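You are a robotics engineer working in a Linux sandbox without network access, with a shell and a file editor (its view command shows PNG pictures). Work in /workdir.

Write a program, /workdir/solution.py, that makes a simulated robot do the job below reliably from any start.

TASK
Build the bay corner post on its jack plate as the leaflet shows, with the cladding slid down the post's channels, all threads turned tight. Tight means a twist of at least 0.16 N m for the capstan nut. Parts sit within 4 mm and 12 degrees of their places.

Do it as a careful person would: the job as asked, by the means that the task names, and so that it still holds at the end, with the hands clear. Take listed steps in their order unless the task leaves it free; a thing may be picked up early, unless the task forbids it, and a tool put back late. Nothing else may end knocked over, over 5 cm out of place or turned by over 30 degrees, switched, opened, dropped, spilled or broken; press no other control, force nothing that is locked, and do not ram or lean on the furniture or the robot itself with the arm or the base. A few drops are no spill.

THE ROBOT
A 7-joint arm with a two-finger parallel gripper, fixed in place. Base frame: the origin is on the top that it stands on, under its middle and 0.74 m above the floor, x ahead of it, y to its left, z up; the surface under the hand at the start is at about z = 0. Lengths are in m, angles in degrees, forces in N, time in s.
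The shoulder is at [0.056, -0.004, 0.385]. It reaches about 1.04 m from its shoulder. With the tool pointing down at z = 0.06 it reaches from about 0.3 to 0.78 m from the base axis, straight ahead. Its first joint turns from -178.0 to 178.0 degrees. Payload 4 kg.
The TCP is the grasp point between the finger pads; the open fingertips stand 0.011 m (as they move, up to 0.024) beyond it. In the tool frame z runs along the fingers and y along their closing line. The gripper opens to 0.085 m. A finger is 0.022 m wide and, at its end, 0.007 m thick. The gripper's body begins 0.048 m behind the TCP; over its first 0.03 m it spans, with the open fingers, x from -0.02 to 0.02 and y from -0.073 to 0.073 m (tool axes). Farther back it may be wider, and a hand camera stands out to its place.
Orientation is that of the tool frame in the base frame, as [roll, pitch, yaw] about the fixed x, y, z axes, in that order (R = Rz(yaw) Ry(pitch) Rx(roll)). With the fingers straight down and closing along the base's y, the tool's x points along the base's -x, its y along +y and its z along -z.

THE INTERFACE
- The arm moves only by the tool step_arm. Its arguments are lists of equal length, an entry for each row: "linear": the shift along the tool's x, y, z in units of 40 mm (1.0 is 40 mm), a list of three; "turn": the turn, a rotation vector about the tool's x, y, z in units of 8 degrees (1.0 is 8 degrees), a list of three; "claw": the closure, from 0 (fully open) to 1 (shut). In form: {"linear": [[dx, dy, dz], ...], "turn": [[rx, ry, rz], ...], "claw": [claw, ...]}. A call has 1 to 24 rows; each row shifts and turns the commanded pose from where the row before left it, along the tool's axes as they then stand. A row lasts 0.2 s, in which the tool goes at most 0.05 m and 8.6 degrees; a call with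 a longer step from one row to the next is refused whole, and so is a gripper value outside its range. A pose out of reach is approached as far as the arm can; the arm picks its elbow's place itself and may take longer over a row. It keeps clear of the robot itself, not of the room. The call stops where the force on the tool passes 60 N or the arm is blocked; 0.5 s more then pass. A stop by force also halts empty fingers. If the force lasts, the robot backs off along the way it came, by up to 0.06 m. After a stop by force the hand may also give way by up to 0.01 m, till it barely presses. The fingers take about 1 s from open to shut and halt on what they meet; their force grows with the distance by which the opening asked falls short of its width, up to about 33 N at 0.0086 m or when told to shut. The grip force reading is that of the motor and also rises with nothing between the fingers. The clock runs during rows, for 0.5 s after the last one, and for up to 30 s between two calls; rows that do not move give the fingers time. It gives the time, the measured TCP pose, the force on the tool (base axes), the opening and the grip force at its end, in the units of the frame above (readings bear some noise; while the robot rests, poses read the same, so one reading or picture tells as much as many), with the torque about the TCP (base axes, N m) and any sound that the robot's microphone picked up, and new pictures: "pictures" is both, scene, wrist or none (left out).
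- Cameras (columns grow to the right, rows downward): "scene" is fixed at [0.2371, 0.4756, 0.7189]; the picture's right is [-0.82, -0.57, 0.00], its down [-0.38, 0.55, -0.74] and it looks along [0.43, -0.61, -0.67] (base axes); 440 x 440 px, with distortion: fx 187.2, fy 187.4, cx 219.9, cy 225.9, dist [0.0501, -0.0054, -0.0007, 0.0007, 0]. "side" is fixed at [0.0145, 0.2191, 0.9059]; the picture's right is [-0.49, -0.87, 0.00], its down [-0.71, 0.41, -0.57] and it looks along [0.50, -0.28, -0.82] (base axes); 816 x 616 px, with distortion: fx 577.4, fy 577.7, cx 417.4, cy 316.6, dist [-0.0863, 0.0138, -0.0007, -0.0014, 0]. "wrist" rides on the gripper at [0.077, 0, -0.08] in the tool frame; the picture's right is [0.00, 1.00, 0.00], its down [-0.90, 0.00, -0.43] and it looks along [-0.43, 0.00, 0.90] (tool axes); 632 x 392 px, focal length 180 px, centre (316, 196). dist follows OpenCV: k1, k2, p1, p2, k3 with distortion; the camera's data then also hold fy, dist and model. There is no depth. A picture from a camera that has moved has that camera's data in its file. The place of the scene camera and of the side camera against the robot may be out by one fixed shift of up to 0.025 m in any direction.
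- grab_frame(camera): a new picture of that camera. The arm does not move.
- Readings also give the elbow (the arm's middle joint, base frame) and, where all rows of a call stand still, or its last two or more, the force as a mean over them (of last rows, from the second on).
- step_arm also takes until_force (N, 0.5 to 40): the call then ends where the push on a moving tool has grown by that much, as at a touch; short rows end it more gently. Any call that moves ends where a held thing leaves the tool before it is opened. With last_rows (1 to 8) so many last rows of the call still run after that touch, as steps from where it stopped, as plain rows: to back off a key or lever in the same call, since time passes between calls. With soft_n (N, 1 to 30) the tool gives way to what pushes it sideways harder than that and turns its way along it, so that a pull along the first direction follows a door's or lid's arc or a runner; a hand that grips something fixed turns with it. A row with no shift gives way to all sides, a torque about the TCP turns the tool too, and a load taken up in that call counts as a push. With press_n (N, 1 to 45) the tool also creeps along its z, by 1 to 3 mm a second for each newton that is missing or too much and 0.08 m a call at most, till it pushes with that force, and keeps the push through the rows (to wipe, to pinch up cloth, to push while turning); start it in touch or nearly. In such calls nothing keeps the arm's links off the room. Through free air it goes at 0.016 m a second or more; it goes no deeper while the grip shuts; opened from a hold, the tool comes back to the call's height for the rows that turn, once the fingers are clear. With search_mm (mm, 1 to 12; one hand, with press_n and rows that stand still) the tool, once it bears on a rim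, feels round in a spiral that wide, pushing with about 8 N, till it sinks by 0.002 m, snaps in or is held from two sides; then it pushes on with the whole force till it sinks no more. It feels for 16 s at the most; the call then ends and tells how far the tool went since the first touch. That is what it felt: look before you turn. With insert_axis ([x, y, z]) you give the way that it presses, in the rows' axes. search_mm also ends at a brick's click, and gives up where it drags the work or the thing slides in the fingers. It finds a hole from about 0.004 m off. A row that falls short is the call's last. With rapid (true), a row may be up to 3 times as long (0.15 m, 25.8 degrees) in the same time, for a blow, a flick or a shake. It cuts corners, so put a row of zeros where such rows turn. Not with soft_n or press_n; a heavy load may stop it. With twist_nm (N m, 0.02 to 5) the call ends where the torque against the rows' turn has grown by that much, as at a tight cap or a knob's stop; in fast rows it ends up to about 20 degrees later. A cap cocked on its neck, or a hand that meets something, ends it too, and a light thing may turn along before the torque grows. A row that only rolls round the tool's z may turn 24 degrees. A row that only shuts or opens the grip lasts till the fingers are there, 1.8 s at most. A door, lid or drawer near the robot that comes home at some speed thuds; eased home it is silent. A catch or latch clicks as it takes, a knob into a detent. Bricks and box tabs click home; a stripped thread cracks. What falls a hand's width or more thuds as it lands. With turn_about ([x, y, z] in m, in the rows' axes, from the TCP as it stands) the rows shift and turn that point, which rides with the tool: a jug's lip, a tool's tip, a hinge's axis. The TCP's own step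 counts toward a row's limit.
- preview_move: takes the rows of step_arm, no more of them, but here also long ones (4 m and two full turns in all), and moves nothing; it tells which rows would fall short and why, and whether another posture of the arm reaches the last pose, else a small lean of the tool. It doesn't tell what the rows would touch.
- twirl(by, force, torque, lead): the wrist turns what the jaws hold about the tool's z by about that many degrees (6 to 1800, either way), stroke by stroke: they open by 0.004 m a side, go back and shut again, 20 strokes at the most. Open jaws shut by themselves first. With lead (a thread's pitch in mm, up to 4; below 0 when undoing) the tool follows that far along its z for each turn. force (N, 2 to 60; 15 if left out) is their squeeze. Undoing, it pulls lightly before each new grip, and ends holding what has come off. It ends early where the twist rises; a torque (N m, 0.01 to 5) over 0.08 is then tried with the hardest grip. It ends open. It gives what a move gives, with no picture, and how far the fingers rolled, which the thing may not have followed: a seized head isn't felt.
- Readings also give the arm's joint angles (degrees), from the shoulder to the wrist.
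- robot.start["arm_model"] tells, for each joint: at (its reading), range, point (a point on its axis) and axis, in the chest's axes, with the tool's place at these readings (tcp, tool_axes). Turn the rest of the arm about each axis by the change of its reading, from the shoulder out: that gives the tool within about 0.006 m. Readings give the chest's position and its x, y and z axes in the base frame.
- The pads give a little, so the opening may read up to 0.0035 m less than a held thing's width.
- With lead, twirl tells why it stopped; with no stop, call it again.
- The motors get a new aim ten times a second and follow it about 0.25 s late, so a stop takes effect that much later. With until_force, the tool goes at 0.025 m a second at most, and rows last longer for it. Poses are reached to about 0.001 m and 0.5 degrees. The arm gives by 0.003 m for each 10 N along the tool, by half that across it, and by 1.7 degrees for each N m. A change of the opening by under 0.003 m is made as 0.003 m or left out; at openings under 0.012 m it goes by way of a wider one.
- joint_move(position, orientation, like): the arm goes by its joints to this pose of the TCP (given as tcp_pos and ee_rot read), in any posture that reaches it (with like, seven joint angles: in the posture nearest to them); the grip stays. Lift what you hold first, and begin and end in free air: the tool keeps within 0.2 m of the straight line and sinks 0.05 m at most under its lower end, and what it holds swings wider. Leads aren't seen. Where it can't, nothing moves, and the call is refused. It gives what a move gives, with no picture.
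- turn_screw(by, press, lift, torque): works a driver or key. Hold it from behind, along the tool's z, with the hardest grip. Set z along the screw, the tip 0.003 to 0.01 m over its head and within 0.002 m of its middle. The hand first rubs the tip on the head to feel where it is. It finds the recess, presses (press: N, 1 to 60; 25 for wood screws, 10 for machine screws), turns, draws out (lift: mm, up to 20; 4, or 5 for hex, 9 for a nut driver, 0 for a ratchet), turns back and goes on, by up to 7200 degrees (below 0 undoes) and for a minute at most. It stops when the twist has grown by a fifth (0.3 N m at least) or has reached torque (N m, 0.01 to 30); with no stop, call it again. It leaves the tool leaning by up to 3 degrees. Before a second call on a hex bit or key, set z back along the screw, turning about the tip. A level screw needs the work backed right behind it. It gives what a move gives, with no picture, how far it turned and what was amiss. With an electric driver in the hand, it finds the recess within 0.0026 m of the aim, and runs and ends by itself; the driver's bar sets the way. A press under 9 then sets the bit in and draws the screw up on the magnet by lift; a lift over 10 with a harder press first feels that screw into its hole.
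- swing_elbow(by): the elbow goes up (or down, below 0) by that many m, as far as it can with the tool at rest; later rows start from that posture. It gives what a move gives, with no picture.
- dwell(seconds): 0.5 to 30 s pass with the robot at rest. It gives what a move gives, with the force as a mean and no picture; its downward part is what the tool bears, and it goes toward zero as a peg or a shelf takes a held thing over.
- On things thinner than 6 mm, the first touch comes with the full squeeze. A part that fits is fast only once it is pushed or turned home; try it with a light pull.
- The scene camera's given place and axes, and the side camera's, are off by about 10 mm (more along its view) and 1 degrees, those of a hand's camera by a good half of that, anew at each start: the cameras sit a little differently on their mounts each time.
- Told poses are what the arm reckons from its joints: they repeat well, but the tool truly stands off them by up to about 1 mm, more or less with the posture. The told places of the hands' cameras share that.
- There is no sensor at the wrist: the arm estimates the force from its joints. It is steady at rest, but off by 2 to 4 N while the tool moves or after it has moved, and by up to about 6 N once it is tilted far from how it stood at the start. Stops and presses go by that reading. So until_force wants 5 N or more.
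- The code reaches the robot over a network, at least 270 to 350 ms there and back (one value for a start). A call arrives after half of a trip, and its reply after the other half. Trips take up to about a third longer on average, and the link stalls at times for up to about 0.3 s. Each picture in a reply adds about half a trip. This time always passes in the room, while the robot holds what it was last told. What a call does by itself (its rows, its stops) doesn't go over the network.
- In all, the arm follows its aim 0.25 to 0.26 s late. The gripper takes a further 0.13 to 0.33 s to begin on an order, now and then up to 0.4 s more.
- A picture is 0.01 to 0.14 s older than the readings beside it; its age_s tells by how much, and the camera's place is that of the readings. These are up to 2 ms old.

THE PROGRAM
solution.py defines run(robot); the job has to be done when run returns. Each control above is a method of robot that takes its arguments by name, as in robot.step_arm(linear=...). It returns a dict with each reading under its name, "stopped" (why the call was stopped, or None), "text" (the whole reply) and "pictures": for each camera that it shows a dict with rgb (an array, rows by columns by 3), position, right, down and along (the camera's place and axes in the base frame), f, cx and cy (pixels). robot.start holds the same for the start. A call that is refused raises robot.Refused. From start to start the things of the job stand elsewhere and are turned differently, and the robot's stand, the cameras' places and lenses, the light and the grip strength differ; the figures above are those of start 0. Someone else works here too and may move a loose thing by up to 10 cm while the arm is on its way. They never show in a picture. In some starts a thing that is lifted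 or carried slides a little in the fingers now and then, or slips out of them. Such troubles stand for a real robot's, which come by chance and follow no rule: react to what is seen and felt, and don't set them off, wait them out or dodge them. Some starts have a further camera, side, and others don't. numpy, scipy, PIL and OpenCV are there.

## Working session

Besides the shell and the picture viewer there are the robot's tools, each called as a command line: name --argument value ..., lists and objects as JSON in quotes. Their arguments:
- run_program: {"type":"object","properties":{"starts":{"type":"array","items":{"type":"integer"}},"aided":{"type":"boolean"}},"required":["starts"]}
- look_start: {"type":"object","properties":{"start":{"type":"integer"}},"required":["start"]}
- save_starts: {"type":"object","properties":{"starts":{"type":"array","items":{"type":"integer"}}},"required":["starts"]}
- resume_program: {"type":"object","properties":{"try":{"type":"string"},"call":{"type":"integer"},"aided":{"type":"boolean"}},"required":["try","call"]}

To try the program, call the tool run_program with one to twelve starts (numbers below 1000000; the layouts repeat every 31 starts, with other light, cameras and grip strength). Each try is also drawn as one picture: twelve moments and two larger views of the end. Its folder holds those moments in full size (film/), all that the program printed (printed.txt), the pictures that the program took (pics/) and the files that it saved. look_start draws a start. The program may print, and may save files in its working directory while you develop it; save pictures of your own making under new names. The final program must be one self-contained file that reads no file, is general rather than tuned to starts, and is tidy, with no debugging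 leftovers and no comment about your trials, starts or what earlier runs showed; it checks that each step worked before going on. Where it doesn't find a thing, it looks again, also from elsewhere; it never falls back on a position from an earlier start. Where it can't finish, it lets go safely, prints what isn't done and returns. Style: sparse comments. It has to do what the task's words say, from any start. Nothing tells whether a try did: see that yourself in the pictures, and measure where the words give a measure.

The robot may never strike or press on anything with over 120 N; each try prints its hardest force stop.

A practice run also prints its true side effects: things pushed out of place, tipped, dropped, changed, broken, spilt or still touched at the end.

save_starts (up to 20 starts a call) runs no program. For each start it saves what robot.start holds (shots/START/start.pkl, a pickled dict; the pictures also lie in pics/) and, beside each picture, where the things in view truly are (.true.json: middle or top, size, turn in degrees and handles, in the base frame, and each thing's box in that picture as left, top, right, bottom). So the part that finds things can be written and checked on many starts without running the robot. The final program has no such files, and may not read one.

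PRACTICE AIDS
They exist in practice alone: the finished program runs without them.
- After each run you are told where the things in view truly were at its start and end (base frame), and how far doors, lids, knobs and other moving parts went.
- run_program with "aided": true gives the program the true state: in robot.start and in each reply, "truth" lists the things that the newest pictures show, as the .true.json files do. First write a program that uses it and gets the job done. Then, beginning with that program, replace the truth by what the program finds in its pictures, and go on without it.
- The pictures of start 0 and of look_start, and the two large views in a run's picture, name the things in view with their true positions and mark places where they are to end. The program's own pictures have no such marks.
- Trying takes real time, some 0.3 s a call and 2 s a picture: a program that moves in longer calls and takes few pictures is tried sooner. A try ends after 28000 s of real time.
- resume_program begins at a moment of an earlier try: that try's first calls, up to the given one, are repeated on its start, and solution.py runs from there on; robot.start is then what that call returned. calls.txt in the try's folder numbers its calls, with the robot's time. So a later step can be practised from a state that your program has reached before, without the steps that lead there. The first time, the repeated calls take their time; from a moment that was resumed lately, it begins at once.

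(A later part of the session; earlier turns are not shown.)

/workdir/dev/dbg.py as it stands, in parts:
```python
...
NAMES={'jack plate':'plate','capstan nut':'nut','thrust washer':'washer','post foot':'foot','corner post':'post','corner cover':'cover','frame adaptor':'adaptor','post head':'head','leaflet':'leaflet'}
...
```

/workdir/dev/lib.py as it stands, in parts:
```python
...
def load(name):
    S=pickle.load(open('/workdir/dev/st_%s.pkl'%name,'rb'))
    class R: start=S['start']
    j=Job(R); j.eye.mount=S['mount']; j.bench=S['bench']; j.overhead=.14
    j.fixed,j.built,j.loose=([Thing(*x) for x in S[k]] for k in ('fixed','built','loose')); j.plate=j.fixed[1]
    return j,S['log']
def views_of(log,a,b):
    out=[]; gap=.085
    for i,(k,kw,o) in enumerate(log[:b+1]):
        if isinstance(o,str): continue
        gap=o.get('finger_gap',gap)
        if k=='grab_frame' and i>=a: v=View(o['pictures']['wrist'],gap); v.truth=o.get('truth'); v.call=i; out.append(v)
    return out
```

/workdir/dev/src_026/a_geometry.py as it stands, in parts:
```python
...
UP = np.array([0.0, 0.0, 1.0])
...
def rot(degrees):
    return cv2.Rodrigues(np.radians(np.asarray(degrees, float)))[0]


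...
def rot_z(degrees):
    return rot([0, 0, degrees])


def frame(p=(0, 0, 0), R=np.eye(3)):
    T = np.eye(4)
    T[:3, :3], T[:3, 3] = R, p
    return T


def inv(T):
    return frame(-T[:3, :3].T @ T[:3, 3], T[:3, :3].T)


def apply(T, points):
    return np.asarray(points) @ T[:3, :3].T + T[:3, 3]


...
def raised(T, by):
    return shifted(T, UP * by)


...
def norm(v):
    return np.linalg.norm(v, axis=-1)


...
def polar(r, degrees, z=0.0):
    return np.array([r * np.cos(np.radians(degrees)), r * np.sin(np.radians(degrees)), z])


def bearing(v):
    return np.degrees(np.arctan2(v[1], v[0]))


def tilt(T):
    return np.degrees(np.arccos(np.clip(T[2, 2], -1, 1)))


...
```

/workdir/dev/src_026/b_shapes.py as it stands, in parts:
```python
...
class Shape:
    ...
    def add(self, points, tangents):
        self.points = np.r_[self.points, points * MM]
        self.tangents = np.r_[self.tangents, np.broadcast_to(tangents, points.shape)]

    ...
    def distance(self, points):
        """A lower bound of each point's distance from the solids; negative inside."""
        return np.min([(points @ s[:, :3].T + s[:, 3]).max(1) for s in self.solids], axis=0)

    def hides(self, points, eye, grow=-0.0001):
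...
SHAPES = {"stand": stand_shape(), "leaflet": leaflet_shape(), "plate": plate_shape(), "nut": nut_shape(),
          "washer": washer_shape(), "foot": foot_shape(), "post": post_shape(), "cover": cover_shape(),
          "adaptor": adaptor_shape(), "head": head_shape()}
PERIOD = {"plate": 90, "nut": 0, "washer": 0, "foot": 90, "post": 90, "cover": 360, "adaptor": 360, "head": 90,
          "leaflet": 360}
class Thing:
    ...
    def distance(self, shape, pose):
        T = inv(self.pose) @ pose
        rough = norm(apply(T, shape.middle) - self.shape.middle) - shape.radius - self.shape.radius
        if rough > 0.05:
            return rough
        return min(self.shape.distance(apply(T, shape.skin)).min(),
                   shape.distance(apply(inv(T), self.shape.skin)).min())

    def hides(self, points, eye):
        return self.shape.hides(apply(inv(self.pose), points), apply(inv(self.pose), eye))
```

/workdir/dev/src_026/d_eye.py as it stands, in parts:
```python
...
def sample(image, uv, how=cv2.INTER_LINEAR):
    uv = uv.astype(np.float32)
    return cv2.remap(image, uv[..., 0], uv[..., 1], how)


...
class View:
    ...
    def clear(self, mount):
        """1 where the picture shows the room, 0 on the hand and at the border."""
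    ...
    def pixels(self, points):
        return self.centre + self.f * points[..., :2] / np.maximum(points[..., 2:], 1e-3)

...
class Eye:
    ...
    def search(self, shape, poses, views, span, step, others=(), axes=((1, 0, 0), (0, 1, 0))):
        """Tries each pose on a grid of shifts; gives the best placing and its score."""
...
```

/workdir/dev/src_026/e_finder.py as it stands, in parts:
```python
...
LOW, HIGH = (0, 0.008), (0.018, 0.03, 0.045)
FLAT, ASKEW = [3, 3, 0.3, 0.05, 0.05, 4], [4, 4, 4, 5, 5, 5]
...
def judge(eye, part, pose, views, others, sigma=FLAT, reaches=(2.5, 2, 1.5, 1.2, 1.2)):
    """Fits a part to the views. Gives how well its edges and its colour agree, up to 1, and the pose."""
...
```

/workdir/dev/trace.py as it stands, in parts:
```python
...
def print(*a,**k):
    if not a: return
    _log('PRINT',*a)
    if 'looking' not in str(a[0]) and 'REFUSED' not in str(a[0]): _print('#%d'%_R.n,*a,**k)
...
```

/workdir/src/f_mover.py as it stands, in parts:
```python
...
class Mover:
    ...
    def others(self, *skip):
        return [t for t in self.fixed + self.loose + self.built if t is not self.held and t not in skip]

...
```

View /workdir/runs/028_start234/film.png

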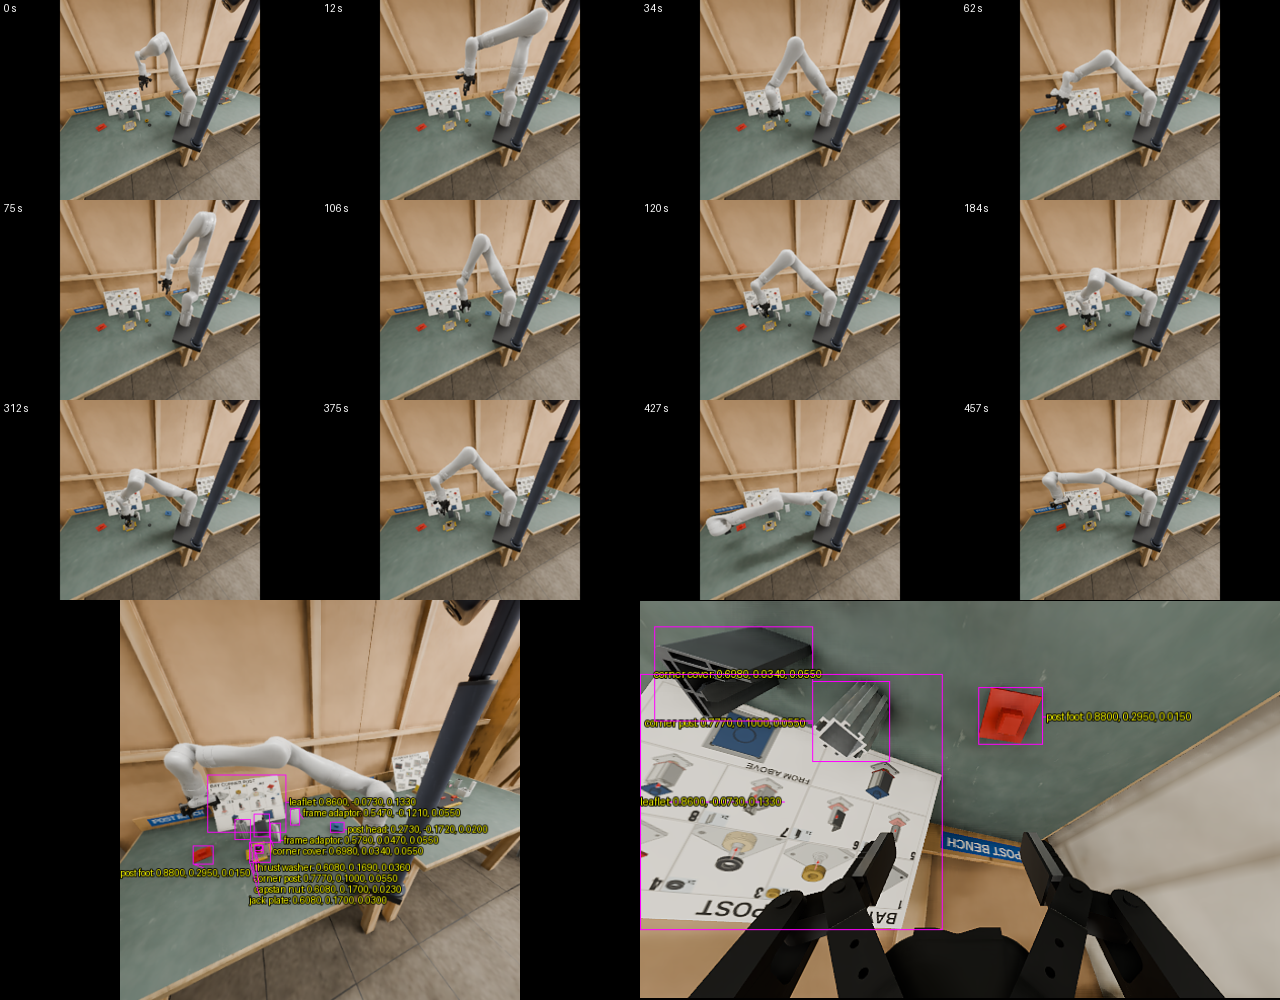

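View /workdir/runs/028_start238/film.png

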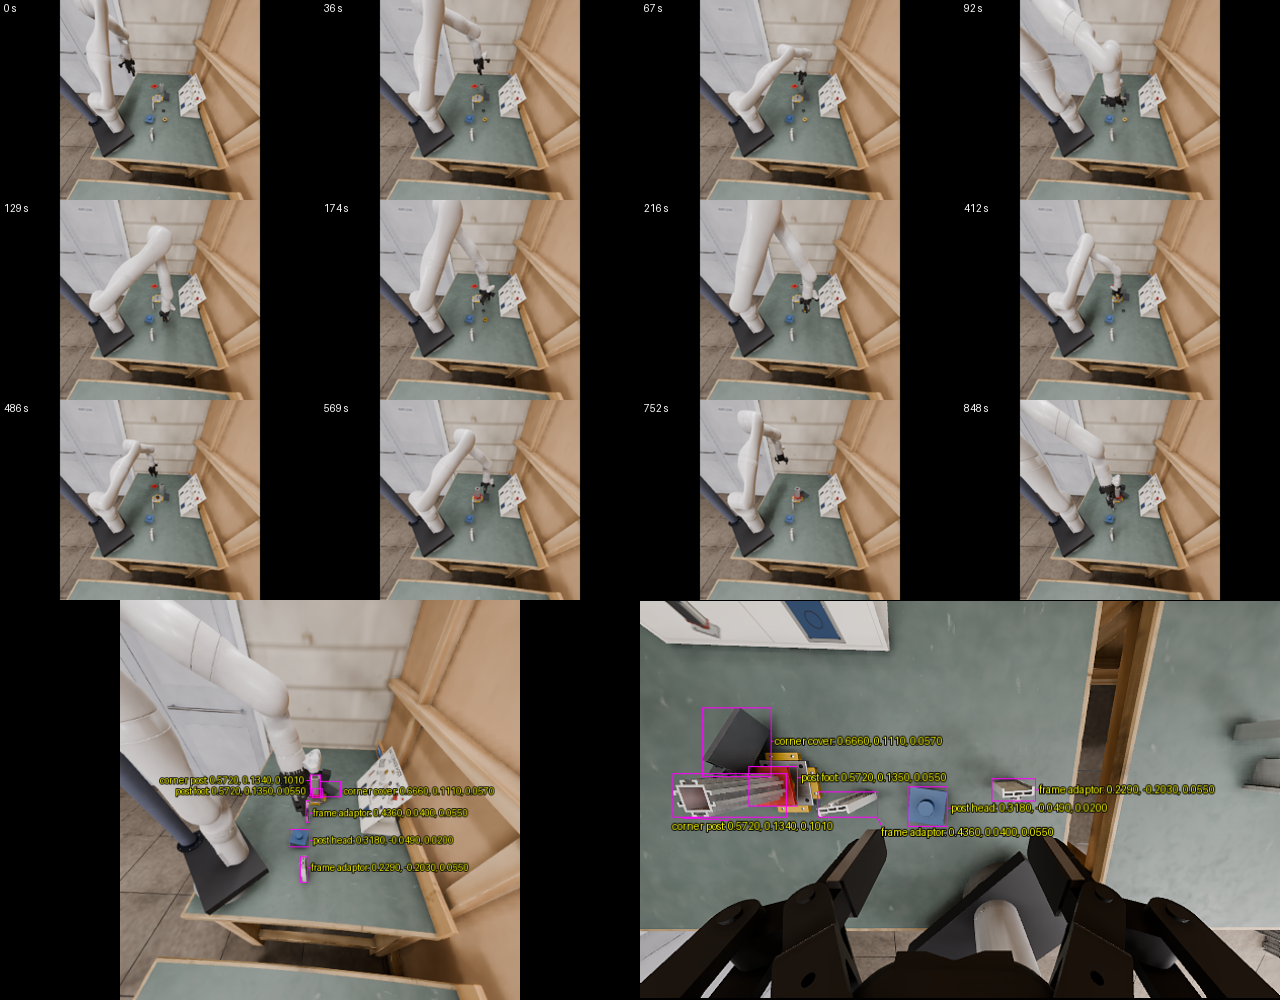

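```bash
cd /workdir; sed -n '/plan_seating cover/,$p' runs/028_start239/dbg.txt | cut -c1-170 | head -40; echo; grep -E "PRINT|refind|plan_s|insert" runs/028_start241/dbg.txt | cut -c1-130 | sed -n '9,70p'; cat dev/pics.py dev/t49.py dev/t26.py dev/state.py
```

```text
#136 plan_seating cover lean 10 w 64 play 16 goal 180
#146 pick cover t 493 z 100.0 F [1.0, 0.5, 2.3] gap 64.3 stop 
#147 insert RAISED Lost('the cover slipped out of the fingers')
PRINT the cover slipped out of the fingers; looking for it
#158 candidates cover (0, 0.008) [0.27 0.25 0.19 0.17] [-315.5   -42.7    45.43] tilt [-44.67 -35.88] yaw 134.70
#167 candidates cover (0, 0.008) [0.21 0.2  0.19 0.17] [-328.33  -40.04   45.54] tilt [-46.31 -33.74] yaw 156.73
#167 candidates cover (0.018, 0.03, 0.045) [0.2  0.17 0.14 0.14] [-321.81  -38.28   55.43] tilt [-45.83 -34.39] yaw 113.60
#167 inspect cover 0.17 [-344.85  -71.77   -0.29] tilt [-0.01 -0.01] yaw 114.21 ERR [-14.2 -10.1 -11.3] tilt 0/33
#167 candidates cover (0.018, 0.03, 0.045) [0.25 0.25 0.23 0.18] [-314.7   -33.43   67.39] tilt [-45.89 -34.31] yaw 116.37
#175 candidates cover (0, 0.008) [0.22 0.2  0.19 0.18] [-333.07  -39.     37.47] tilt [-41.07 -39.95] yaw -83.31
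#175 candidates cover (0.018, 0.03, 0.045) [0.18 0.17 0.14 0.14] [-324.95  -30.64   67.47] tilt [-44.38 -36.24] yaw -165.69
#175 inspect cover 0.17 [-361.    -53.37    0.07] tilt [ 0.   -0.01] yaw -140.12 ERR [-19.1  -7.7  -8.9] tilt 0/33
#185 candidates cover (0, 0.008) [0.22 0.2  0.18 0.16] [524.5  311.24   0.01] tilt [-0. -0.] yaw 0.02
#185 inspect cover 0.00 [524.5  311.24   0.01] tilt [-0. -0.] yaw 0.02 ERR [871.7 371.1  -9. ] tilt 0/33
#196 candidates cover (0, 0.008) [0.23 0.22 0.18 0.16] [  78.04 -327.27    7.91] tilt [ 0. -0.] yaw -0.08
#204 candidates cover (0, 0.008) [0.11 0.1  0.09 0.07] [  36.95 -412.4    -0.25] tilt [-0.  0.] yaw 89.97
#204 candidates cover (0.018, 0.03, 0.045) [0.12 0.12 0.09 0.09] [ -21.58 -418.02   55.45] tilt [57.3  -0.12] yaw -106.03
#204 inspect cover 0.42 [ -17.07 -426.3    53.23] tilt [55.08 -0.04] yaw 20.49 ERR [ 380.6 -377.3  -20.4] tilt 106/33
#204 refind cover [ -17.07 -426.3    53.23] tilt [55.08 -0.04] yaw 20.49
#204 plan_seating cover none
#204 plan_shifting cover lean 39 w 64 play 16 goal [ -49.01 -250.52    0.  ] tilt [0. 0.] yaw 179.90
#209 confirm   cover False m0.26 ERR [ 380.6 -377.3  -20.4] tilt 74/33
#209 pick RAISED Lost('the cover has moved')
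PRINT the cover has moved; looking for it
#219 candidates cover (0, 0.008) [0.09 0.09 0.09 0.09] [ 212.36 -647.66    8.01] tilt [-0.  0.] yaw 99.53
#219 candidates cover (0.018, 0.03, 0.045) [0.21 0.19 0.19 0.19] [  19.53 -167.49   44.97] tilt [ 0. -0.] yaw 179.41
#230 candidates cover (0, 0.008) [0.32 0.23 0.18 0.16] [182.02 158.31  37.45] tilt [-57.27   1.69] yaw -138.02
#236 candidates cover (0, 0.008) [0.16 0.13 0.12 0.11] [-11.75 172.68  45.52] tilt [57.29 -0.88] yaw -26.08
#236 candidates cover (0.018, 0.03, 0.045) [0.17 0.12 0.11 0.11] [ -8.48 193.48  55.32] tilt [57.16 -3.88] yaw 166.75
#236 inspect cover 0.18 [ -8.61 193.43  53.29] tilt [57.23 -2.69] yaw -113.09 ERR [388.6 250.7 -17. ] tilt 91/34
#236 inspect cover 0.00 [524.34 310.79   0.  ] tilt [-0. -0.] yaw 0.26 ERR [871.5 371.7  -9. ] tilt 0/34
#247 candidates cover (0, 0.008) [0.27 0.19 0.15 0.14] [-337.05  -32.66   45.53] tilt [-39.58 -41.42] yaw -67.78
#256 candidates cover (0, 0.008) [0.22 0.19 0.19 0.16] [-341.12  -32.77   37.41] tilt [-39.98 -41.04] yaw -158.81
#256 candidates cover (0.018, 0.03, 0.045) [0.17 0.15 0.14 0.13] [-330.15  -32.03   67.65] tilt [-40.96 -40.06] yaw -51.93
#256 inspect cover 0.15 [-356.46  -48.67   -0.05] tilt [-0. -0.] yaw -125.34 ERR [-12.6  -1.9  -9. ] tilt 0/34
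#266 candidates cover (0, 0.008) [0.19 0.14 0.12 0.11] [192.07 219.15  45.49] tilt [-54.98  16.13] yaw -169.36
#277 candidates cover (0.018, 0.03, 0.045) [0.36 0.14 0.14 0.14] [180.93 171.98  29.54] tilt [-57.22   3.01] yaw -93.00
#283 candidates cover (0, 0.008) [0.25 0.21 0.16 0.13] [ 36.29 182.67  -0.8 ] tilt [ 0.01 -0.03] yaw -168.87
#283 candidates cover (0.018, 0.03, 0.045) [0.13 0.12 0.12 0.11] [ -7.62 162.95  55.5 ] tilt [57.07  5.06] yaw -5.19
#283 inspect cover 0.27 [ 36.55 182.82  -1.05] tilt [-0.21 -0.11] yaw -168.97 ERR [374.4 231.3  -9.1] tilt 0/34

#124 plan_seating cover lean 0 w 64 play 16 goal 180
#140 insert RAISED Lost('the cover slipped out of the fingers')
PRINT the cover slipped out of the fingers; looking for it
#159 refind cover [-222.98  117.91   -1.26] tilt [0.1  0.03] yaw -26.93
#159 plan_seating cover lean 0 w 64 play 16 goal 180
#177 insert cover True [-2.7   0.08 44.93] tilt [-0.32 -0.06] yaw 179.96
#180 plan_seating adaptor lean 0 w 54 play 16 goal 0
#197 insert adaptor True [-1.46  0.06 45.43] tilt [ 0.24 -0.04] yaw 0.29
#200 plan_seating adaptor lean 0 w 54 play 16 goal 90
#212 insert RAISED Lost('the adaptor slipped out of the fingers')
PRINT the adaptor slipped out of the fingers; looking for it
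#234 refind adaptor [323.46  56.77  42.76] tilt [-51.95  24.17] yaw 173.01
#234 plan_seating adaptor none
#234 plan_shifting adaptor lean 39 w 54 play 16 goal [254.15  99.34   0.  ] tilt [0. 0.] yaw -90.05
#255 plan_seating adaptor lean 0 w 54 play 16 goal 90
PRINT the adaptor has moved; looking for it
#297 refind adaptor [252.81 107.17   2.  ] tilt [ 0.75 -3.66] yaw -90.14
#297 plan_seating adaptor lean 0 w 54 play 16 goal 90
PRINT the adaptor has moved; looking for it
#339 refind adaptor [253.87 100.13  -0.51] tilt [0.05 0.08] yaw -89.95
#339 plan_seating adaptor lean 0 w 54 play 16 goal 90
PRINT the adaptor has moved; looking for it
#381 refind adaptor [253.92  99.96  -0.56] tilt [0.05 0.18] yaw -90.02
#381 plan_seating adaptor lean 0 w 54 play 16 goal 90
PRINT the adaptor has moved; looking for it
#423 refind adaptor [252.97 105.78   1.43] tilt [ 0.66 -2.97] yaw -90.09
#423 plan_seating adaptor lean 0 w 54 play 16 goal 90
PRINT the adaptor has moved; looking for it
#465 refind adaptor [253.79  99.93  -0.57] tilt [0.05 0.09] yaw -89.95
#465 plan_seating adaptor lean 0 w 54 play 16 goal 90
PRINT the adaptor has moved; looking for it
#507 refind adaptor [253.92  99.97  -0.19] tilt [0.25 0.17] yaw -89.99
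#507 plan_seating adaptor lean 0 w 54 play 16 goal 90
PRINT the adaptor has moved; looking for it
#544 refind adaptor [253.87  99.89  -0.25] tilt [0.23 0.14] yaw -90.08
#544 plan_seating adaptor lean 0 w 54 play 16 goal 90
PRINT the adaptor has moved; looking for it
#586 refind adaptor [253.92  99.86  -0.36] tilt [0.09 0.2 ] yaw -90.01
#586 plan_seating adaptor lean 0 w 54 play 16 goal 90
PRINT the adaptor has moved; looking for it
#628 refind adaptor [253.77 100.06  -0.63] tilt [0.14 0.16] yaw -89.95
#628 plan_seating adaptor lean 0 w 54 play 16 goal 90
#650 insert adaptor True [-1.8   1.5  44.71] tilt [-0.    0.19] yaw 90.38
#653 plan_seating head lean 0 w 33 play 16 goal 90
#678 insert head True [ -0.08  -0.6  136.8 ] tilt [-0.16 -0.14] yaw 90.16
PRINT The post is built.
import pickle,sys,cv2,numpy as np
L=pickle.load(open('/workdir/runs/'+sys.argv[1]+'/log.pkl','rb')); ims=[]
x0,x1,y0,y1=map(int,sys.argv[3].split(',')) if len(sys.argv)>3 else (186,446,110,370)
k=float(sys.argv[4]) if len(sys.argv)>4 else 1.6
for i in map(int,sys.argv[2].split(',')):
    while L[i][0]!='grab_frame': i+=1
    im=(255*(L[i][2]['pictures']['wrist']['rgb'][y0:y1,x0:x1,::-1]/255)**.75).astype(np.uint8)
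    im=cv2.resize(im,None,fx=k,fy=k,interpolation=cv2.INTER_CUBIC).copy(); cv2.putText(im,str(i),(4,18),0,.6,(0,255,255),2); ims.append(im)
n=min(len(ims),max(1,int(1700//ims[0].shape[1])))
while len(ims)%n: ims.append(ims[0]*0)
cv2.imwrite('v.jpg',np.vstack([np.hstack(ims[i:i+n]) for i in range(0,len(ims),n)]))
from lib import *
log=pickle.load(open('../runs/%s/log.pkl'%sys.argv[1],'rb'))
for i in eval(sys.argv[2]):
    k,kw,o=log[i]
    if isinstance(o,str) or k=='grab_frame': continue
    print(i,k[:4],np.array(o['tcp_pos'])*1000,o['wrist_force'],[(NAMES[t['name']][:3],*(np.array(t['centre'])*1000).round().astype(int).tolist(),t['yaw'],t.get('tilt')) for t in o['truth'] if NAMES.get(t['name']) in sys.argv[3].split(',')])
from lib import *
L=pickle.load(open('/workdir/runs/'+sys.argv[1]+'/log.pkl','rb'))
for i in range(int(sys.argv[2]),int(sys.argv[3])):
    k,kw,o=L[i]
    if isinstance(o,str): print(i,k,o); continue
    if k=='grab_frame': print(i,'grab',View(o['pictures']['wrist'],.05).tool[:3,3]*1000, o['pictures']['wrist'].get('age_s')); continue
    R=Rotation.from_euler('xyz',o['ee_rot'],degrees=True).as_matrix()
    c=R@np.sum(kw['linear'],0)*40 if 'linear' in kw else ''
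    print(i,k[:4],len(kw.get('claw',[])) or '',c,'t %.1f'%o['time'],np.array(o['tcp_pos'])*1000,o['ee_rot'],'F',o['wrist_force'],'g',o['finger_gap'],(o['stopped'] or '')[:40])
"python3 state.py RUN CALL -> st_RUN_CALL.pkl"
import sys,pickle
from replay import replay
run,stop=sys.argv[1],int(sys.argv[2])
ns,j,log=replay(run,stop)
pk=lambda L:[(t.kind,t.pose) for t in L]
pickle.dump(dict(mount=j.eye.mount,bench=j.bench,fixed=pk(j.fixed),built=pk(j.built),loose=pk(j.loose),start=log[0][2],log=log[:stop+130]),open('/workdir/dev/st_%s_%d.pkl'%(run,stop),'wb'))
```

```bash
cd /workdir/dev; python3 pics.py 028_start238 179,183,187,191 156,476,40,300 1.3; cp v.jpg v1.jpg; python3 pics.py 028_start239 150,153,160,164 156,476,40,300 1.3; cp v.jpg v2.jpg; sed -n '/#255 plan_seating/,/#297 plan_seating/p' ../runs/028_start241/dbg.txt | cut -c1-170; python3 pics.py 028_start241 258,260,262,264 156,476,60,320 1.3; python3 -c "
import cv2,numpy as np
cv2.imwrite('v3.jpg',np.vstack([cv2.imread(f) for f in ('v1.jpg','v2.jpg','v.jpg')]))"; python3 t26.py 028_start241 255 266; cat lib.py replay.py
```

```text
#255 plan_seating adaptor lean 0 w 54 play 16 goal 90
#260 confirm   adaptor True m0.37 ERR [-0.1  0.6 -0.3] tilt 0/0
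#262 confirm   adaptor True m0.40 ERR [-0.5  0.4 -0.6] tilt 0/0
#264 confirm   adaptor False m0.24 ERR [-0.5  0.4 -0.6] tilt 0/0
#264 pick RAISED Lost('the adaptor has moved')
PRINT the adaptor has moved; looking for it
#275 candidates adaptor (0, 0.008) [0.74 0.53 0.5  0.48] [253.88 100.06  -0.8 ] tilt [0.01 0.03] yaw -89.96
#283 candidates adaptor (0, 0.008) [0.46 0.33 0.25 0.2 ] [253.96 100.11  -0.29] tilt [0.05 0.07] yaw -89.97
#283 candidates adaptor (0.018, 0.03, 0.045) [0.23 0.17 0.16 0.16] [328.41  15.55  72.13] tilt [-56.38  10.21] yaw 79.74
#283 inspect adaptor 0.55 [252.81 107.17   2.  ] tilt [ 0.75 -3.66] yaw -90.14 ERR [ 3.5  1.  -0.1] tilt 4/0
#297 candidates adaptor (0, 0.008) [0.53 0.47 0.33 0.33] [ 21.22 -61.74 -20.38] tilt [ 0.15 57.3 ] yaw 89.74
#297 candidates adaptor (0.018, 0.03, 0.045) [0.31 0.26 0.26 0.21] [-54.37  21.78  61.17] tilt [57.14  4.18] yaw -33.96
#297 inspect adaptor 0.33 [ 43.15 -61.17  43.02] tilt [-0.31 57.29] yaw -90.14 ERR [ -6.7 -12.5 -89.8] tilt 90/0
#297 refind adaptor [252.81 107.17   2.  ] tilt [ 0.75 -3.66] yaw -90.14
#297 plan_seating adaptor lean 0 w 54 play 16 goal 90
255 step 5 [-0.33  0.   93.42] t 796.2 [390.9  46.4 173.2] [180.0, 50.3, 0.0] F [-2.0, -0.5, -2.5] g 0.0704 
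256 step 1 [0. 0. 0.] t 797.4 [390.7  46.5 172.4] [-180.0, 50.5, 0.0] F [-1.4, -0.2, -2.2] g 0.0704 
257 step 2 [-0.05 -0.   30.  ] t 798.7 [390.5  46.5 202.6] [-180.0, 50.4, 0.0] F [-0.8, -0.4, -3.3] g 0.0704 
258 join   t 803.0 [368.6  46.1 191.5] [-180.0, 0.0, 0.1] F [-0.2, -0.2, -0.6] g 0.0704 
259 step 2 [ -0.05   0.05 -30.  ] t 804.2 [368.8  46.7 161.2] [-179.9, 0.1, 0.0] F [0.8, -0.2, 0.9] g 0.0704 
260 grab [368.83  46.97 161.37] 0.051
261 step 2 [  0.7    0.22 -19.37] t 806.1 [369.   46.5 141.6] [-179.9, 0.1, 0.0] F [1.0, 0.1, 0.6] g 0.0704 
262 grab [369.11  46.78 141.98] 0.028
263 step 4 [ -0.45  -0.15 -39.11] t 809.1 [368.8  45.4 102.9] [-179.9, 0.1, 0.0] F [0.2, 0.4, -0.3] g 0.0704 
264 grab [368.83  46.01 103.06] 0.052
265 step 1 [0. 0. 0.] t 811.6 [369.1  45.5 103.2] [-179.9, 0.0, 0.0] F [0.1, 0.5, -0.2] g 0.0825 
import glob,sys
for f in sorted(glob.glob('/workdir/src/[a-z]_*.py'))+['/workdir/dev/dbg.py']:
    exec(compile(open(f).read(),f,'exec'))
def overlay(eye,things,v,k=4,r=85,gamma=.7,c=None):
    uvs=[]
    for t in things:
        s=Sight(v,eye.camera(v),t.shape,t.pose,[o for o in things if o is not t]); uvs.append(v.pixels(apply(inv(eye.camera(v))@t.pose,s.points)))
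    if c is None: c=(uvs[0].max(0)+uvs[0].min(0))/2 if len(uvs[0]) else np.array([316,196])
    c=np.clip(np.array(c).astype(int),r,[632-r,392-r])
    im=(255*(v.rgb[c[1]-r:c[1]+r,c[0]-r:c[0]+r,::-1]/255)**gamma).astype(np.uint8)
    im=cv2.resize(im,None,fx=k,fy=k,interpolation=cv2.INTER_CUBIC).copy()
    for uv,col in zip(uvs,[(0,255,0),(255,0,255),(255,255,0),(0,128,255)]*5):
        for p in (uv-c+r+.5)*k-.5: cv2.circle(im,tuple(np.round(p).astype(int).tolist()),1,col,-1)
    return im
def tile(ims,n,f='/workdir/dev/v.jpg'):
    ims=list(ims)
    while len(ims)%n: ims.append(ims[0]*0)
    cv2.imwrite(f,np.vstack([np.hstack(ims[i:i+n]) for i in range(0,len(ims),n)]))
def load(name):
    S=pickle.load(open('/workdir/dev/st_%s.pkl'%name,'rb'))
    class R: start=S['start']
    j=Job(R); j.eye.mount=S['mount']; j.bench=S['bench']; j.overhead=.14
    j.fixed,j.built,j.loose=([Thing(*x) for x in S[k]] for k in ('fixed','built','loose')); j.plate=j.fixed[1]
    return j,S['log']
def views_of(log,a,b):
    out=[]; gap=.085
    for i,(k,kw,o) in enumerate(log[:b+1]):
        if isinstance(o,str): continue
        gap=o.get('finger_gap',gap)
        if k=='grab_frame' and i>=a: v=View(o['pictures']['wrist'],gap); v.truth=o.get('truth'); v.call=i; out.append(v)
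    return out
import pickle,sys,io,contextlib,os
class Halt(BaseException): pass
class Replay:
    class Refused(Exception): pass
    def __init__(s,log,stop): s.log=log; s.start=log[0][2]; s.i=0; s.stop=stop
    def __getattr__(s,k):
        def f(**kw):
            s.i+=1
            if s.i>s.stop or s.i>=len(s.log): raise Halt
            name,_,o=s.log[s.i]
            if name!=k: print('DIVERGED at',s.i,name,k,file=sys.stderr); raise Halt
            if isinstance(o,str): raise s.Refused(o)
            return o
        return f
def replay(run,stop=10**9,src=None,quiet=True):
    "runs the try's own program against its log; gives the namespace, the job and the log"
    d='/workdir/runs/'+run
    log=pickle.load(open(d+'/log.pkl','rb'))
    ns={}; exec(compile(open(src or d+'/solution.py').read(),'sol','exec'),ns)
    ns['Spy'].save=lambda s:None; os.makedirs('/tmp/rp',exist_ok=True); os.chdir('/tmp/rp')
    jobs=[]; init=ns['Job'].__init__
    def hook(s,*a): jobs.append(s); init(s,*a)
    ns['Job'].__init__=hook
    with contextlib.redirect_stdout(io.StringIO() if quiet else sys.stdout):
        try: ns['run'](Replay(log,stop))
        except Halt: pass
        except Exception as e:
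            import traceback; traceback.print_exc()
    return ns,jobs[0],log
```

View /workdir/dev/v3.jpg

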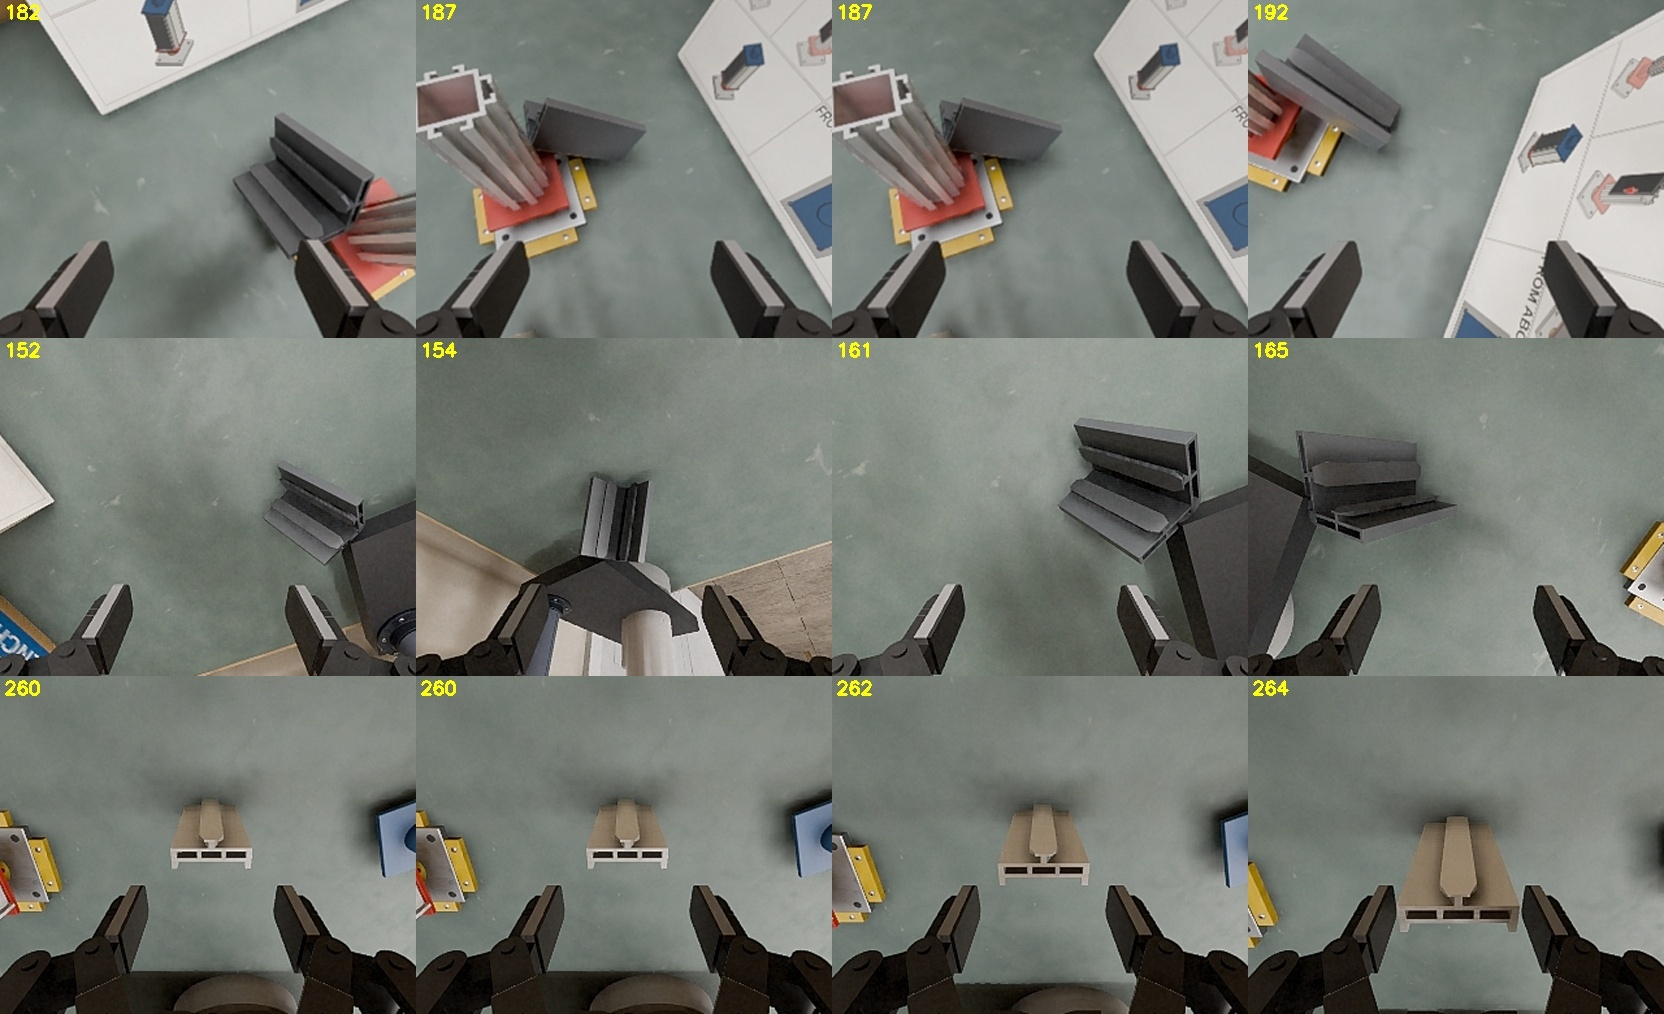

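```bash
cd /workdir/dev; grep -E "inspect (cover|adaptor|post) .*tilt [0-9]+/([1-9][0-9]*)$" ../runs/0{15,16,17,18,19,20,21,22,23,24,25,26,27,28}_*/dbg.txt | awk '{split($NF,a,"/"); if (a[2]>5 && (a[2]<86||a[2]>94)) print}' | sed 's#../runs/##; s#/dbg.txt:# #' | awk '{print $1,$2,$4,$5,$NF}' | tr '\n' ';'; (python3 state.py 028_start238 176 & python3 state.py 028_start239 147; wait; python3 state.py 028_start234 110 ) 2>&1 | tail -3; ls *.pkl
```

```text
017_start19 #345 adaptor 0.79 14/14;025_start203 #406 adaptor 0.71 0/180;028_start239 #167 cover 0.17 0/33;028_start239 #175 cover 0.17 0/33;028_start239 #185 cover 0.00 0/33;028_start239 #204 cover 0.42 106/33;028_start239 #236 cover 0.18 91/34;028_start239 #236 cover 0.00 0/34;028_start239 #256 cover 0.15 0/34;028_start239 #283 cover 0.27 0/34;D3.pkl
M3.pkl
lay.pkl
lay2.pkl
st_015_start0_362.pkl
st_016_start14_140.pkl
st_017_start19_404.pkl
st_023_start30_178.pkl
st_028_start234_110.pkl
st_028_start238_176.pkl
st_028_start239_147.pkl
```

```bash
cd /workdir/dev; cat > t52.py <<'EOF'
from lib import *
import time
from scipy.ndimage import gaussian_filter

def stripes(eye, view, others):
    """How much unexplained edge runs in each of 60 directions about each block of 4 x 4 pixels."""
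    camera = eye.camera(view)
    uv = np.dstack(np.meshgrid(*(np.arange(1.5, n, 4) for n in view.size)))
    rays = apply(camera, np.dstack([(uv - view.centre) / view.f, np.ones(uv.shape[:2])])).reshape(-1, 3)
    free = sample(view.clear(eye.mount), uv).ravel() > 0.9
    for thing in others:
        free &= ~thing.hides(rays, camera[:3, 3])
    free = cv2.erode(np.uint8(free).reshape(uv.shape[:2]), np.ones((2, 2)))
    rows, columns = np.indices(view.field.shape[:2]) // 4
    way = np.round(np.degrees(np.arctan2(view.field[..., 1], view.field[..., 0])) / 6).astype(int) % 60
    counts = np.zeros(free.shape + (60,), np.float32)
    np.add.at(counts, (rows, columns, way), norm(view.field) ** 2)
    return gaussian_filter(counts * free[..., None], (2, 2, 0.8), mode=("constant", "constant", "wrap"))

def rods(eye, views, spots, others, count):
    n = np.arange(1500) + .5
    axes = np.array([polar(np.sqrt(1 - z * z), 137.508 * i, z) for i, z in enumerate(n / len(n))], np.float32)
    maps = [(v, inv(eye.camera(v)).astype(np.float32), stripes(eye, v, others)) for v in views]
    scores = np.zeros((len(axes), len(spots)))
    lift = 0.055 * axes[:, 2] + 0.025 * norm(axes[:, :2])
    for axis, h, score in zip(axes, lift, scores):
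        points = (spots + UP * h + np.multiply.outer([-0.03, 0.03], axis)[:, None]).astype(np.float32)
        for view, T, counts in maps:
            p, d = apply(T, points), T[:3, :3] @ axis
            column, row = np.moveaxis(np.clip(view.pixels(p), 0, view.size - 1).astype(int) // 4, -1, 0)
            run = d[:2] * p[..., 2:] - p[..., :2] * d[2]
            way = np.round((np.degrees(np.arctan2(run[..., 1], run[..., 0])) + 90) / 3).astype(int) % 60
            score += np.sqrt(counts[row, column, way]).sum(0)
    for _ in range(count):
        i, k = np.unravel_index(scores.argmax(), scores.shape)
        yield scores[i, k]/len(views)/2, spots[k] + UP * lift[i], axes[i]
        scores[np.ix_(np.abs(axes @ axes[i]) > 0.97, norm(spots - spots[k]) < 0.05)] = 0
if __name__=='__main__':
  for name,kind,ranges in (('028_start238_176','cover',[(177,194)]),('028_start239_147','cover',[(148,158),(159,167),(168,175)]),('017_start19_404','adaptor',[(405,420)]),('015_start0_362','adaptor',[(362,380)]),('016_start14_140','cover',[(140,160)])):
    j,log=load(name)
    for a,b in ranges:
        V=views_of(log,a,b)
        T=[t for v in V for t in v.truth or [] if NAMES.get(t['name'])==kind]
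        print(name,[v.call for v in V],{(tuple(np.round(t['centre'],3)),t.get('tilt')) for t in T})
        if not T: continue
        c=np.array(T[-1]['centre']); 
        part=min([p for p in j.loose if p.kind==kind],key=lambda p:norm(p.middle-c))
        g=np.arange(-.27,.27,.012); spots=np.array([[x,y,0] for x in g for y in g])+part.middle*[1,1,0]
        t0=time.time()
        for s,p,ax in rods(j.eye,V,spots,j.others(part),5): print('   %.3f'%s,np.round((p-c)*1000),'tilt %.0f az %.0f'%(np.degrees(np.arccos(ax[2])),bearing(ax)))
        print('   t',time.time()-t0)
EOF
python3 t52.py
```

```text
028_start238_176 [182, 187, 192, 194] {((np.float64(0.666), np.float64(0.111), np.float64(0.057)), 57)}
   0.893 [154. -91. -29.] tilt 87 az 43
   0.740 [10. 29. -6.] tilt 57 az 129
   0.723 [ 118. -127.  -29.] tilt 87 az -139
   0.673 [142. -91. -19.] tilt 75 az 53
   0.669 [154. -91. -23.] tilt 80 az -143
   t 2.4093286991119385
028_start239_147 [152, 154, 156, 158] {((np.float64(0.166), np.float64(0.245), np.float64(0.067)), 34), ((np.float64(0.166), np.float64(0.246), np.float64(0.067)), 34)}
   0.772 [ 33. -19.  -7.] tilt 29 az -140
   0.666 [ 33. -19. -10.] tilt 44 az -139
   0.640 [ 21. -19.  -8.] tilt 14 az -138
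   0.624 [-255.   53.  -28.] tilt 74 az -69
   0.621 [ 21. -31. -19.] tilt 62 az -139
   t 2.3808507919311523
028_start239_147 [161, 163, 165, 167] {((np.float64(0.165), np.float64(0.247), np.float64(0.067)), 34), ((np.float64(0.163), np.float64(0.251), np.float64(0.066)), 33), ((np.float64(0.165), np.float64(0.248), np.float64(0.067)), 34)}
   0.652 [-24.  24.  -6.] tilt 33 az -142
   0.635 [ 36. -24.  -6.] tilt 31 az -147
   0.610 [-36.  12.  -7.] tilt 14 az -138
   0.608 [ 36. -24.  -6.] tilt 18 az -166
   0.606 [-60.   0.  -9.] tilt 4 az 14
   t 2.2604544162750244
028_start239_147 [169, 171, 173, 175] {((np.float64(0.158), np.float64(0.257), np.float64(0.064)), 33)}
   0.670 [41. -6. -4.] tilt 31 az -147
   0.637 [ 29. -18.  -4.] tilt 18 az -166
   0.584 [ 17. -30.  -8.] tilt 45 az -147
   0.574 [ 17. -30. -26.] tilt 75 az -137
   0.566 [ 29. -30. -15.] tilt 60 az -136
   t 2.2408132553100586
017_start19_404 [] set()
015_start0_362 [362, 367, 369, 371, 377, 379] set()
016_start14_140 [144, 149, 153, 155, 158, 160] {((np.float64(0.679), np.float64(-0.178), np.float64(0.036)), 90)}
   0.924 [15. 18. -9.] tilt 87 az -62
   0.847 [15. 18.  2.] tilt 76 az 118
   0.832 [27.  6.  4.] tilt 73 az -61
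   0.761 [  63. -114.  -10.] tilt 89 az 165
   0.674 [  63. -114.    2.] tilt 75 az 158
   t 3.4734697341918945
```

```bash
cd /workdir/dev; cat > t53.py <<'EOF'
from t52 import *
def slants(eye,kind,views,spots,others,count):
    shape=SHAPES[kind]
    for s,middle,axis in rods(eye,views,spots,others,count):
        R = rot_z(bearing(axis)) @ rot([0, np.degrees(np.arccos(axis[2])), 0])
        poses=[frame(middle*[1,1,0],R@rot_z(roll))@frame(-shape.middle) for roll in range(0,PERIOD[kind],6)]
        poses=[raised(P,lift-apply(P,shape.corners)[:,2].min()) for P in poses for lift in LOW]
        yield s,eye.search(shape,poses,views,0.042,0.003,others)
for name,kind,ranges in (('028_start238_176','cover',[(177,194)]),('028_start239_147','cover',[(148,158),(159,167),(168,175)]),('016_start14_140','cover',[(140,153)])):
    j,log=load(name)
    for a,b in ranges:
        V=views_of(log,a,b)
        T=[t for v in V for t in v.truth or [] if NAMES.get(t['name'])==kind]
        print(name,[v.call for v in V],T[-1].get('tilt'))
        c=np.array(T[-1]['centre']); 
        part=min([p for p in j.loose if p.kind==kind],key=lambda p:norm(p.middle-c))
        g=np.arange(-.27,.27,.012); spots=np.array([[x,y,0] for x in g for y in g])+part.middle*[1,1,0]
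        t0=time.time(); O=j.others(part)
        for s,(P,sc) in slants(j.eye,kind,V,spots,O,4):
            m,Q=judge(j.eye,part,P,V,O,ASKEW,(5,3,2,1.5,1.2,1.2))
            print('   %.3f %.2f m %.2f'%(s,sc,m),np.round((apply(P,part.shape.middle)-c)*1000),np.round((apply(Q,part.shape.middle)-c)*1000),'tilt %.0f'%tilt(Q), 'low %.1f'%(apply(Q,part.shape.corners)[:,2].min()*1000), 'pen %.1f'%(1000*min(t.distance(part.shape,Q) for t in O)))
        print('   t',time.time()-t0)
EOF
python3 t53.py
```

```text
028_start238_176 [182, 187, 192, 194] 57
   0.893 0.29 m 0.00 [193. -97.  -8.] [192. -97. -10.] tilt 89 low 8.3 pen 6.5
   0.740 0.55 m 0.63 [ 1. -1.  0.] [ 0. -0.  1.] tilt 57 low 0.4 pen 2.5
   0.723 0.24 m 0.00 [ 127. -160.  -30.] [ 131. -168.  -27.] tilt 84 low 12.5 pen -32.9
   0.673 0.29 m 0.00 [184. -91. -12.] [184. -92. -12.] tilt 76 low 0.3 pen -20.9
   t 20.397072076797485
028_start239_147 [152, 154, 156, 158] 34
   0.772 0.43 m 0.59 [ 0. -1.  0.] [0. 0. 1.] tilt 34 low 0.1 pen -4.3
   0.666 0.37 m 0.42 [ 0. -1. -0.] [-1. -1. -2.] tilt 39 low -2.2 pen -6.2
   0.640 0.27 m 0.31 [-3. -1. -4.] [-1. -1. -4.] tilt 22 low -3.0 pen 0.3
   0.624 0.33 m 0.11 [-255.   11.  -18.] [-253.   13.  -21.] tilt 77 low 5.6 pen -13.6
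   t 19.72503924369812
028_start239_147 [161, 163, 165, 167] 33
   0.652 0.42 m 0.47 [ 3. -3.  2.] [ 2. -3.  0.] tilt 34 low -0.7 pen -4.5
   0.635 0.35 m 0.46 [ 0.  0. -0.] [ 0.  1. -0.] tilt 33 low 0.1 pen -3.8
   0.610 0.21 m 0.23 [-3. -6. -3.] [-2. -6. -2.] tilt 15 low 0.6 pen 1.4
   0.608 0.21 m 0.23 [ -3. -12.  -3.] [ -2. -12.  -3.] tilt 20 low 0.2 pen -1.7
   t 21.268014192581177
028_start239_147 [169, 171, 173, 175] 33
   0.670 0.46 m 0.66 [-1.  0. -0.] [ 0.  1. -1.] tilt 33 low -0.5 pen -2.2
   0.637 0.20 m 0.23 [-4.  0.  2.] [-4.  2.  2.] tilt 20 low -0.4 pen 3.4
   0.584 0.26 m 0.40 [2. 3. 6.] [2. 2. 2.] tilt 40 low 3.5 pen -2.8
   0.574 0.27 m 0.22 [-13.   9. -13.] [-14.  10. -13.] tilt 76 low 1.5 pen 2.7
   t 20.91700267791748
016_start14_140 [144, 149, 153] 90
   0.927 0.50 m 0.58 [0. 0. 2.] [-0. -0.  0.] tilt 90 low 0.1 pen -3.2
   0.848 0.30 m 0.36 [-3.  3. 13.] [-3.  2.  7.] tilt 80 low -0.8 pen -4.2
   0.840 0.43 m 0.01 [  63. -123.    3.] [  63. -124.    3.] tilt 91 low 0.4 pen -4.8
   0.819 0.29 m 0.36 [-3.  0. 13.] [-2.  0.  9.] tilt 80 low 0.9 pen -1.6
   t 14.819108963012695
```

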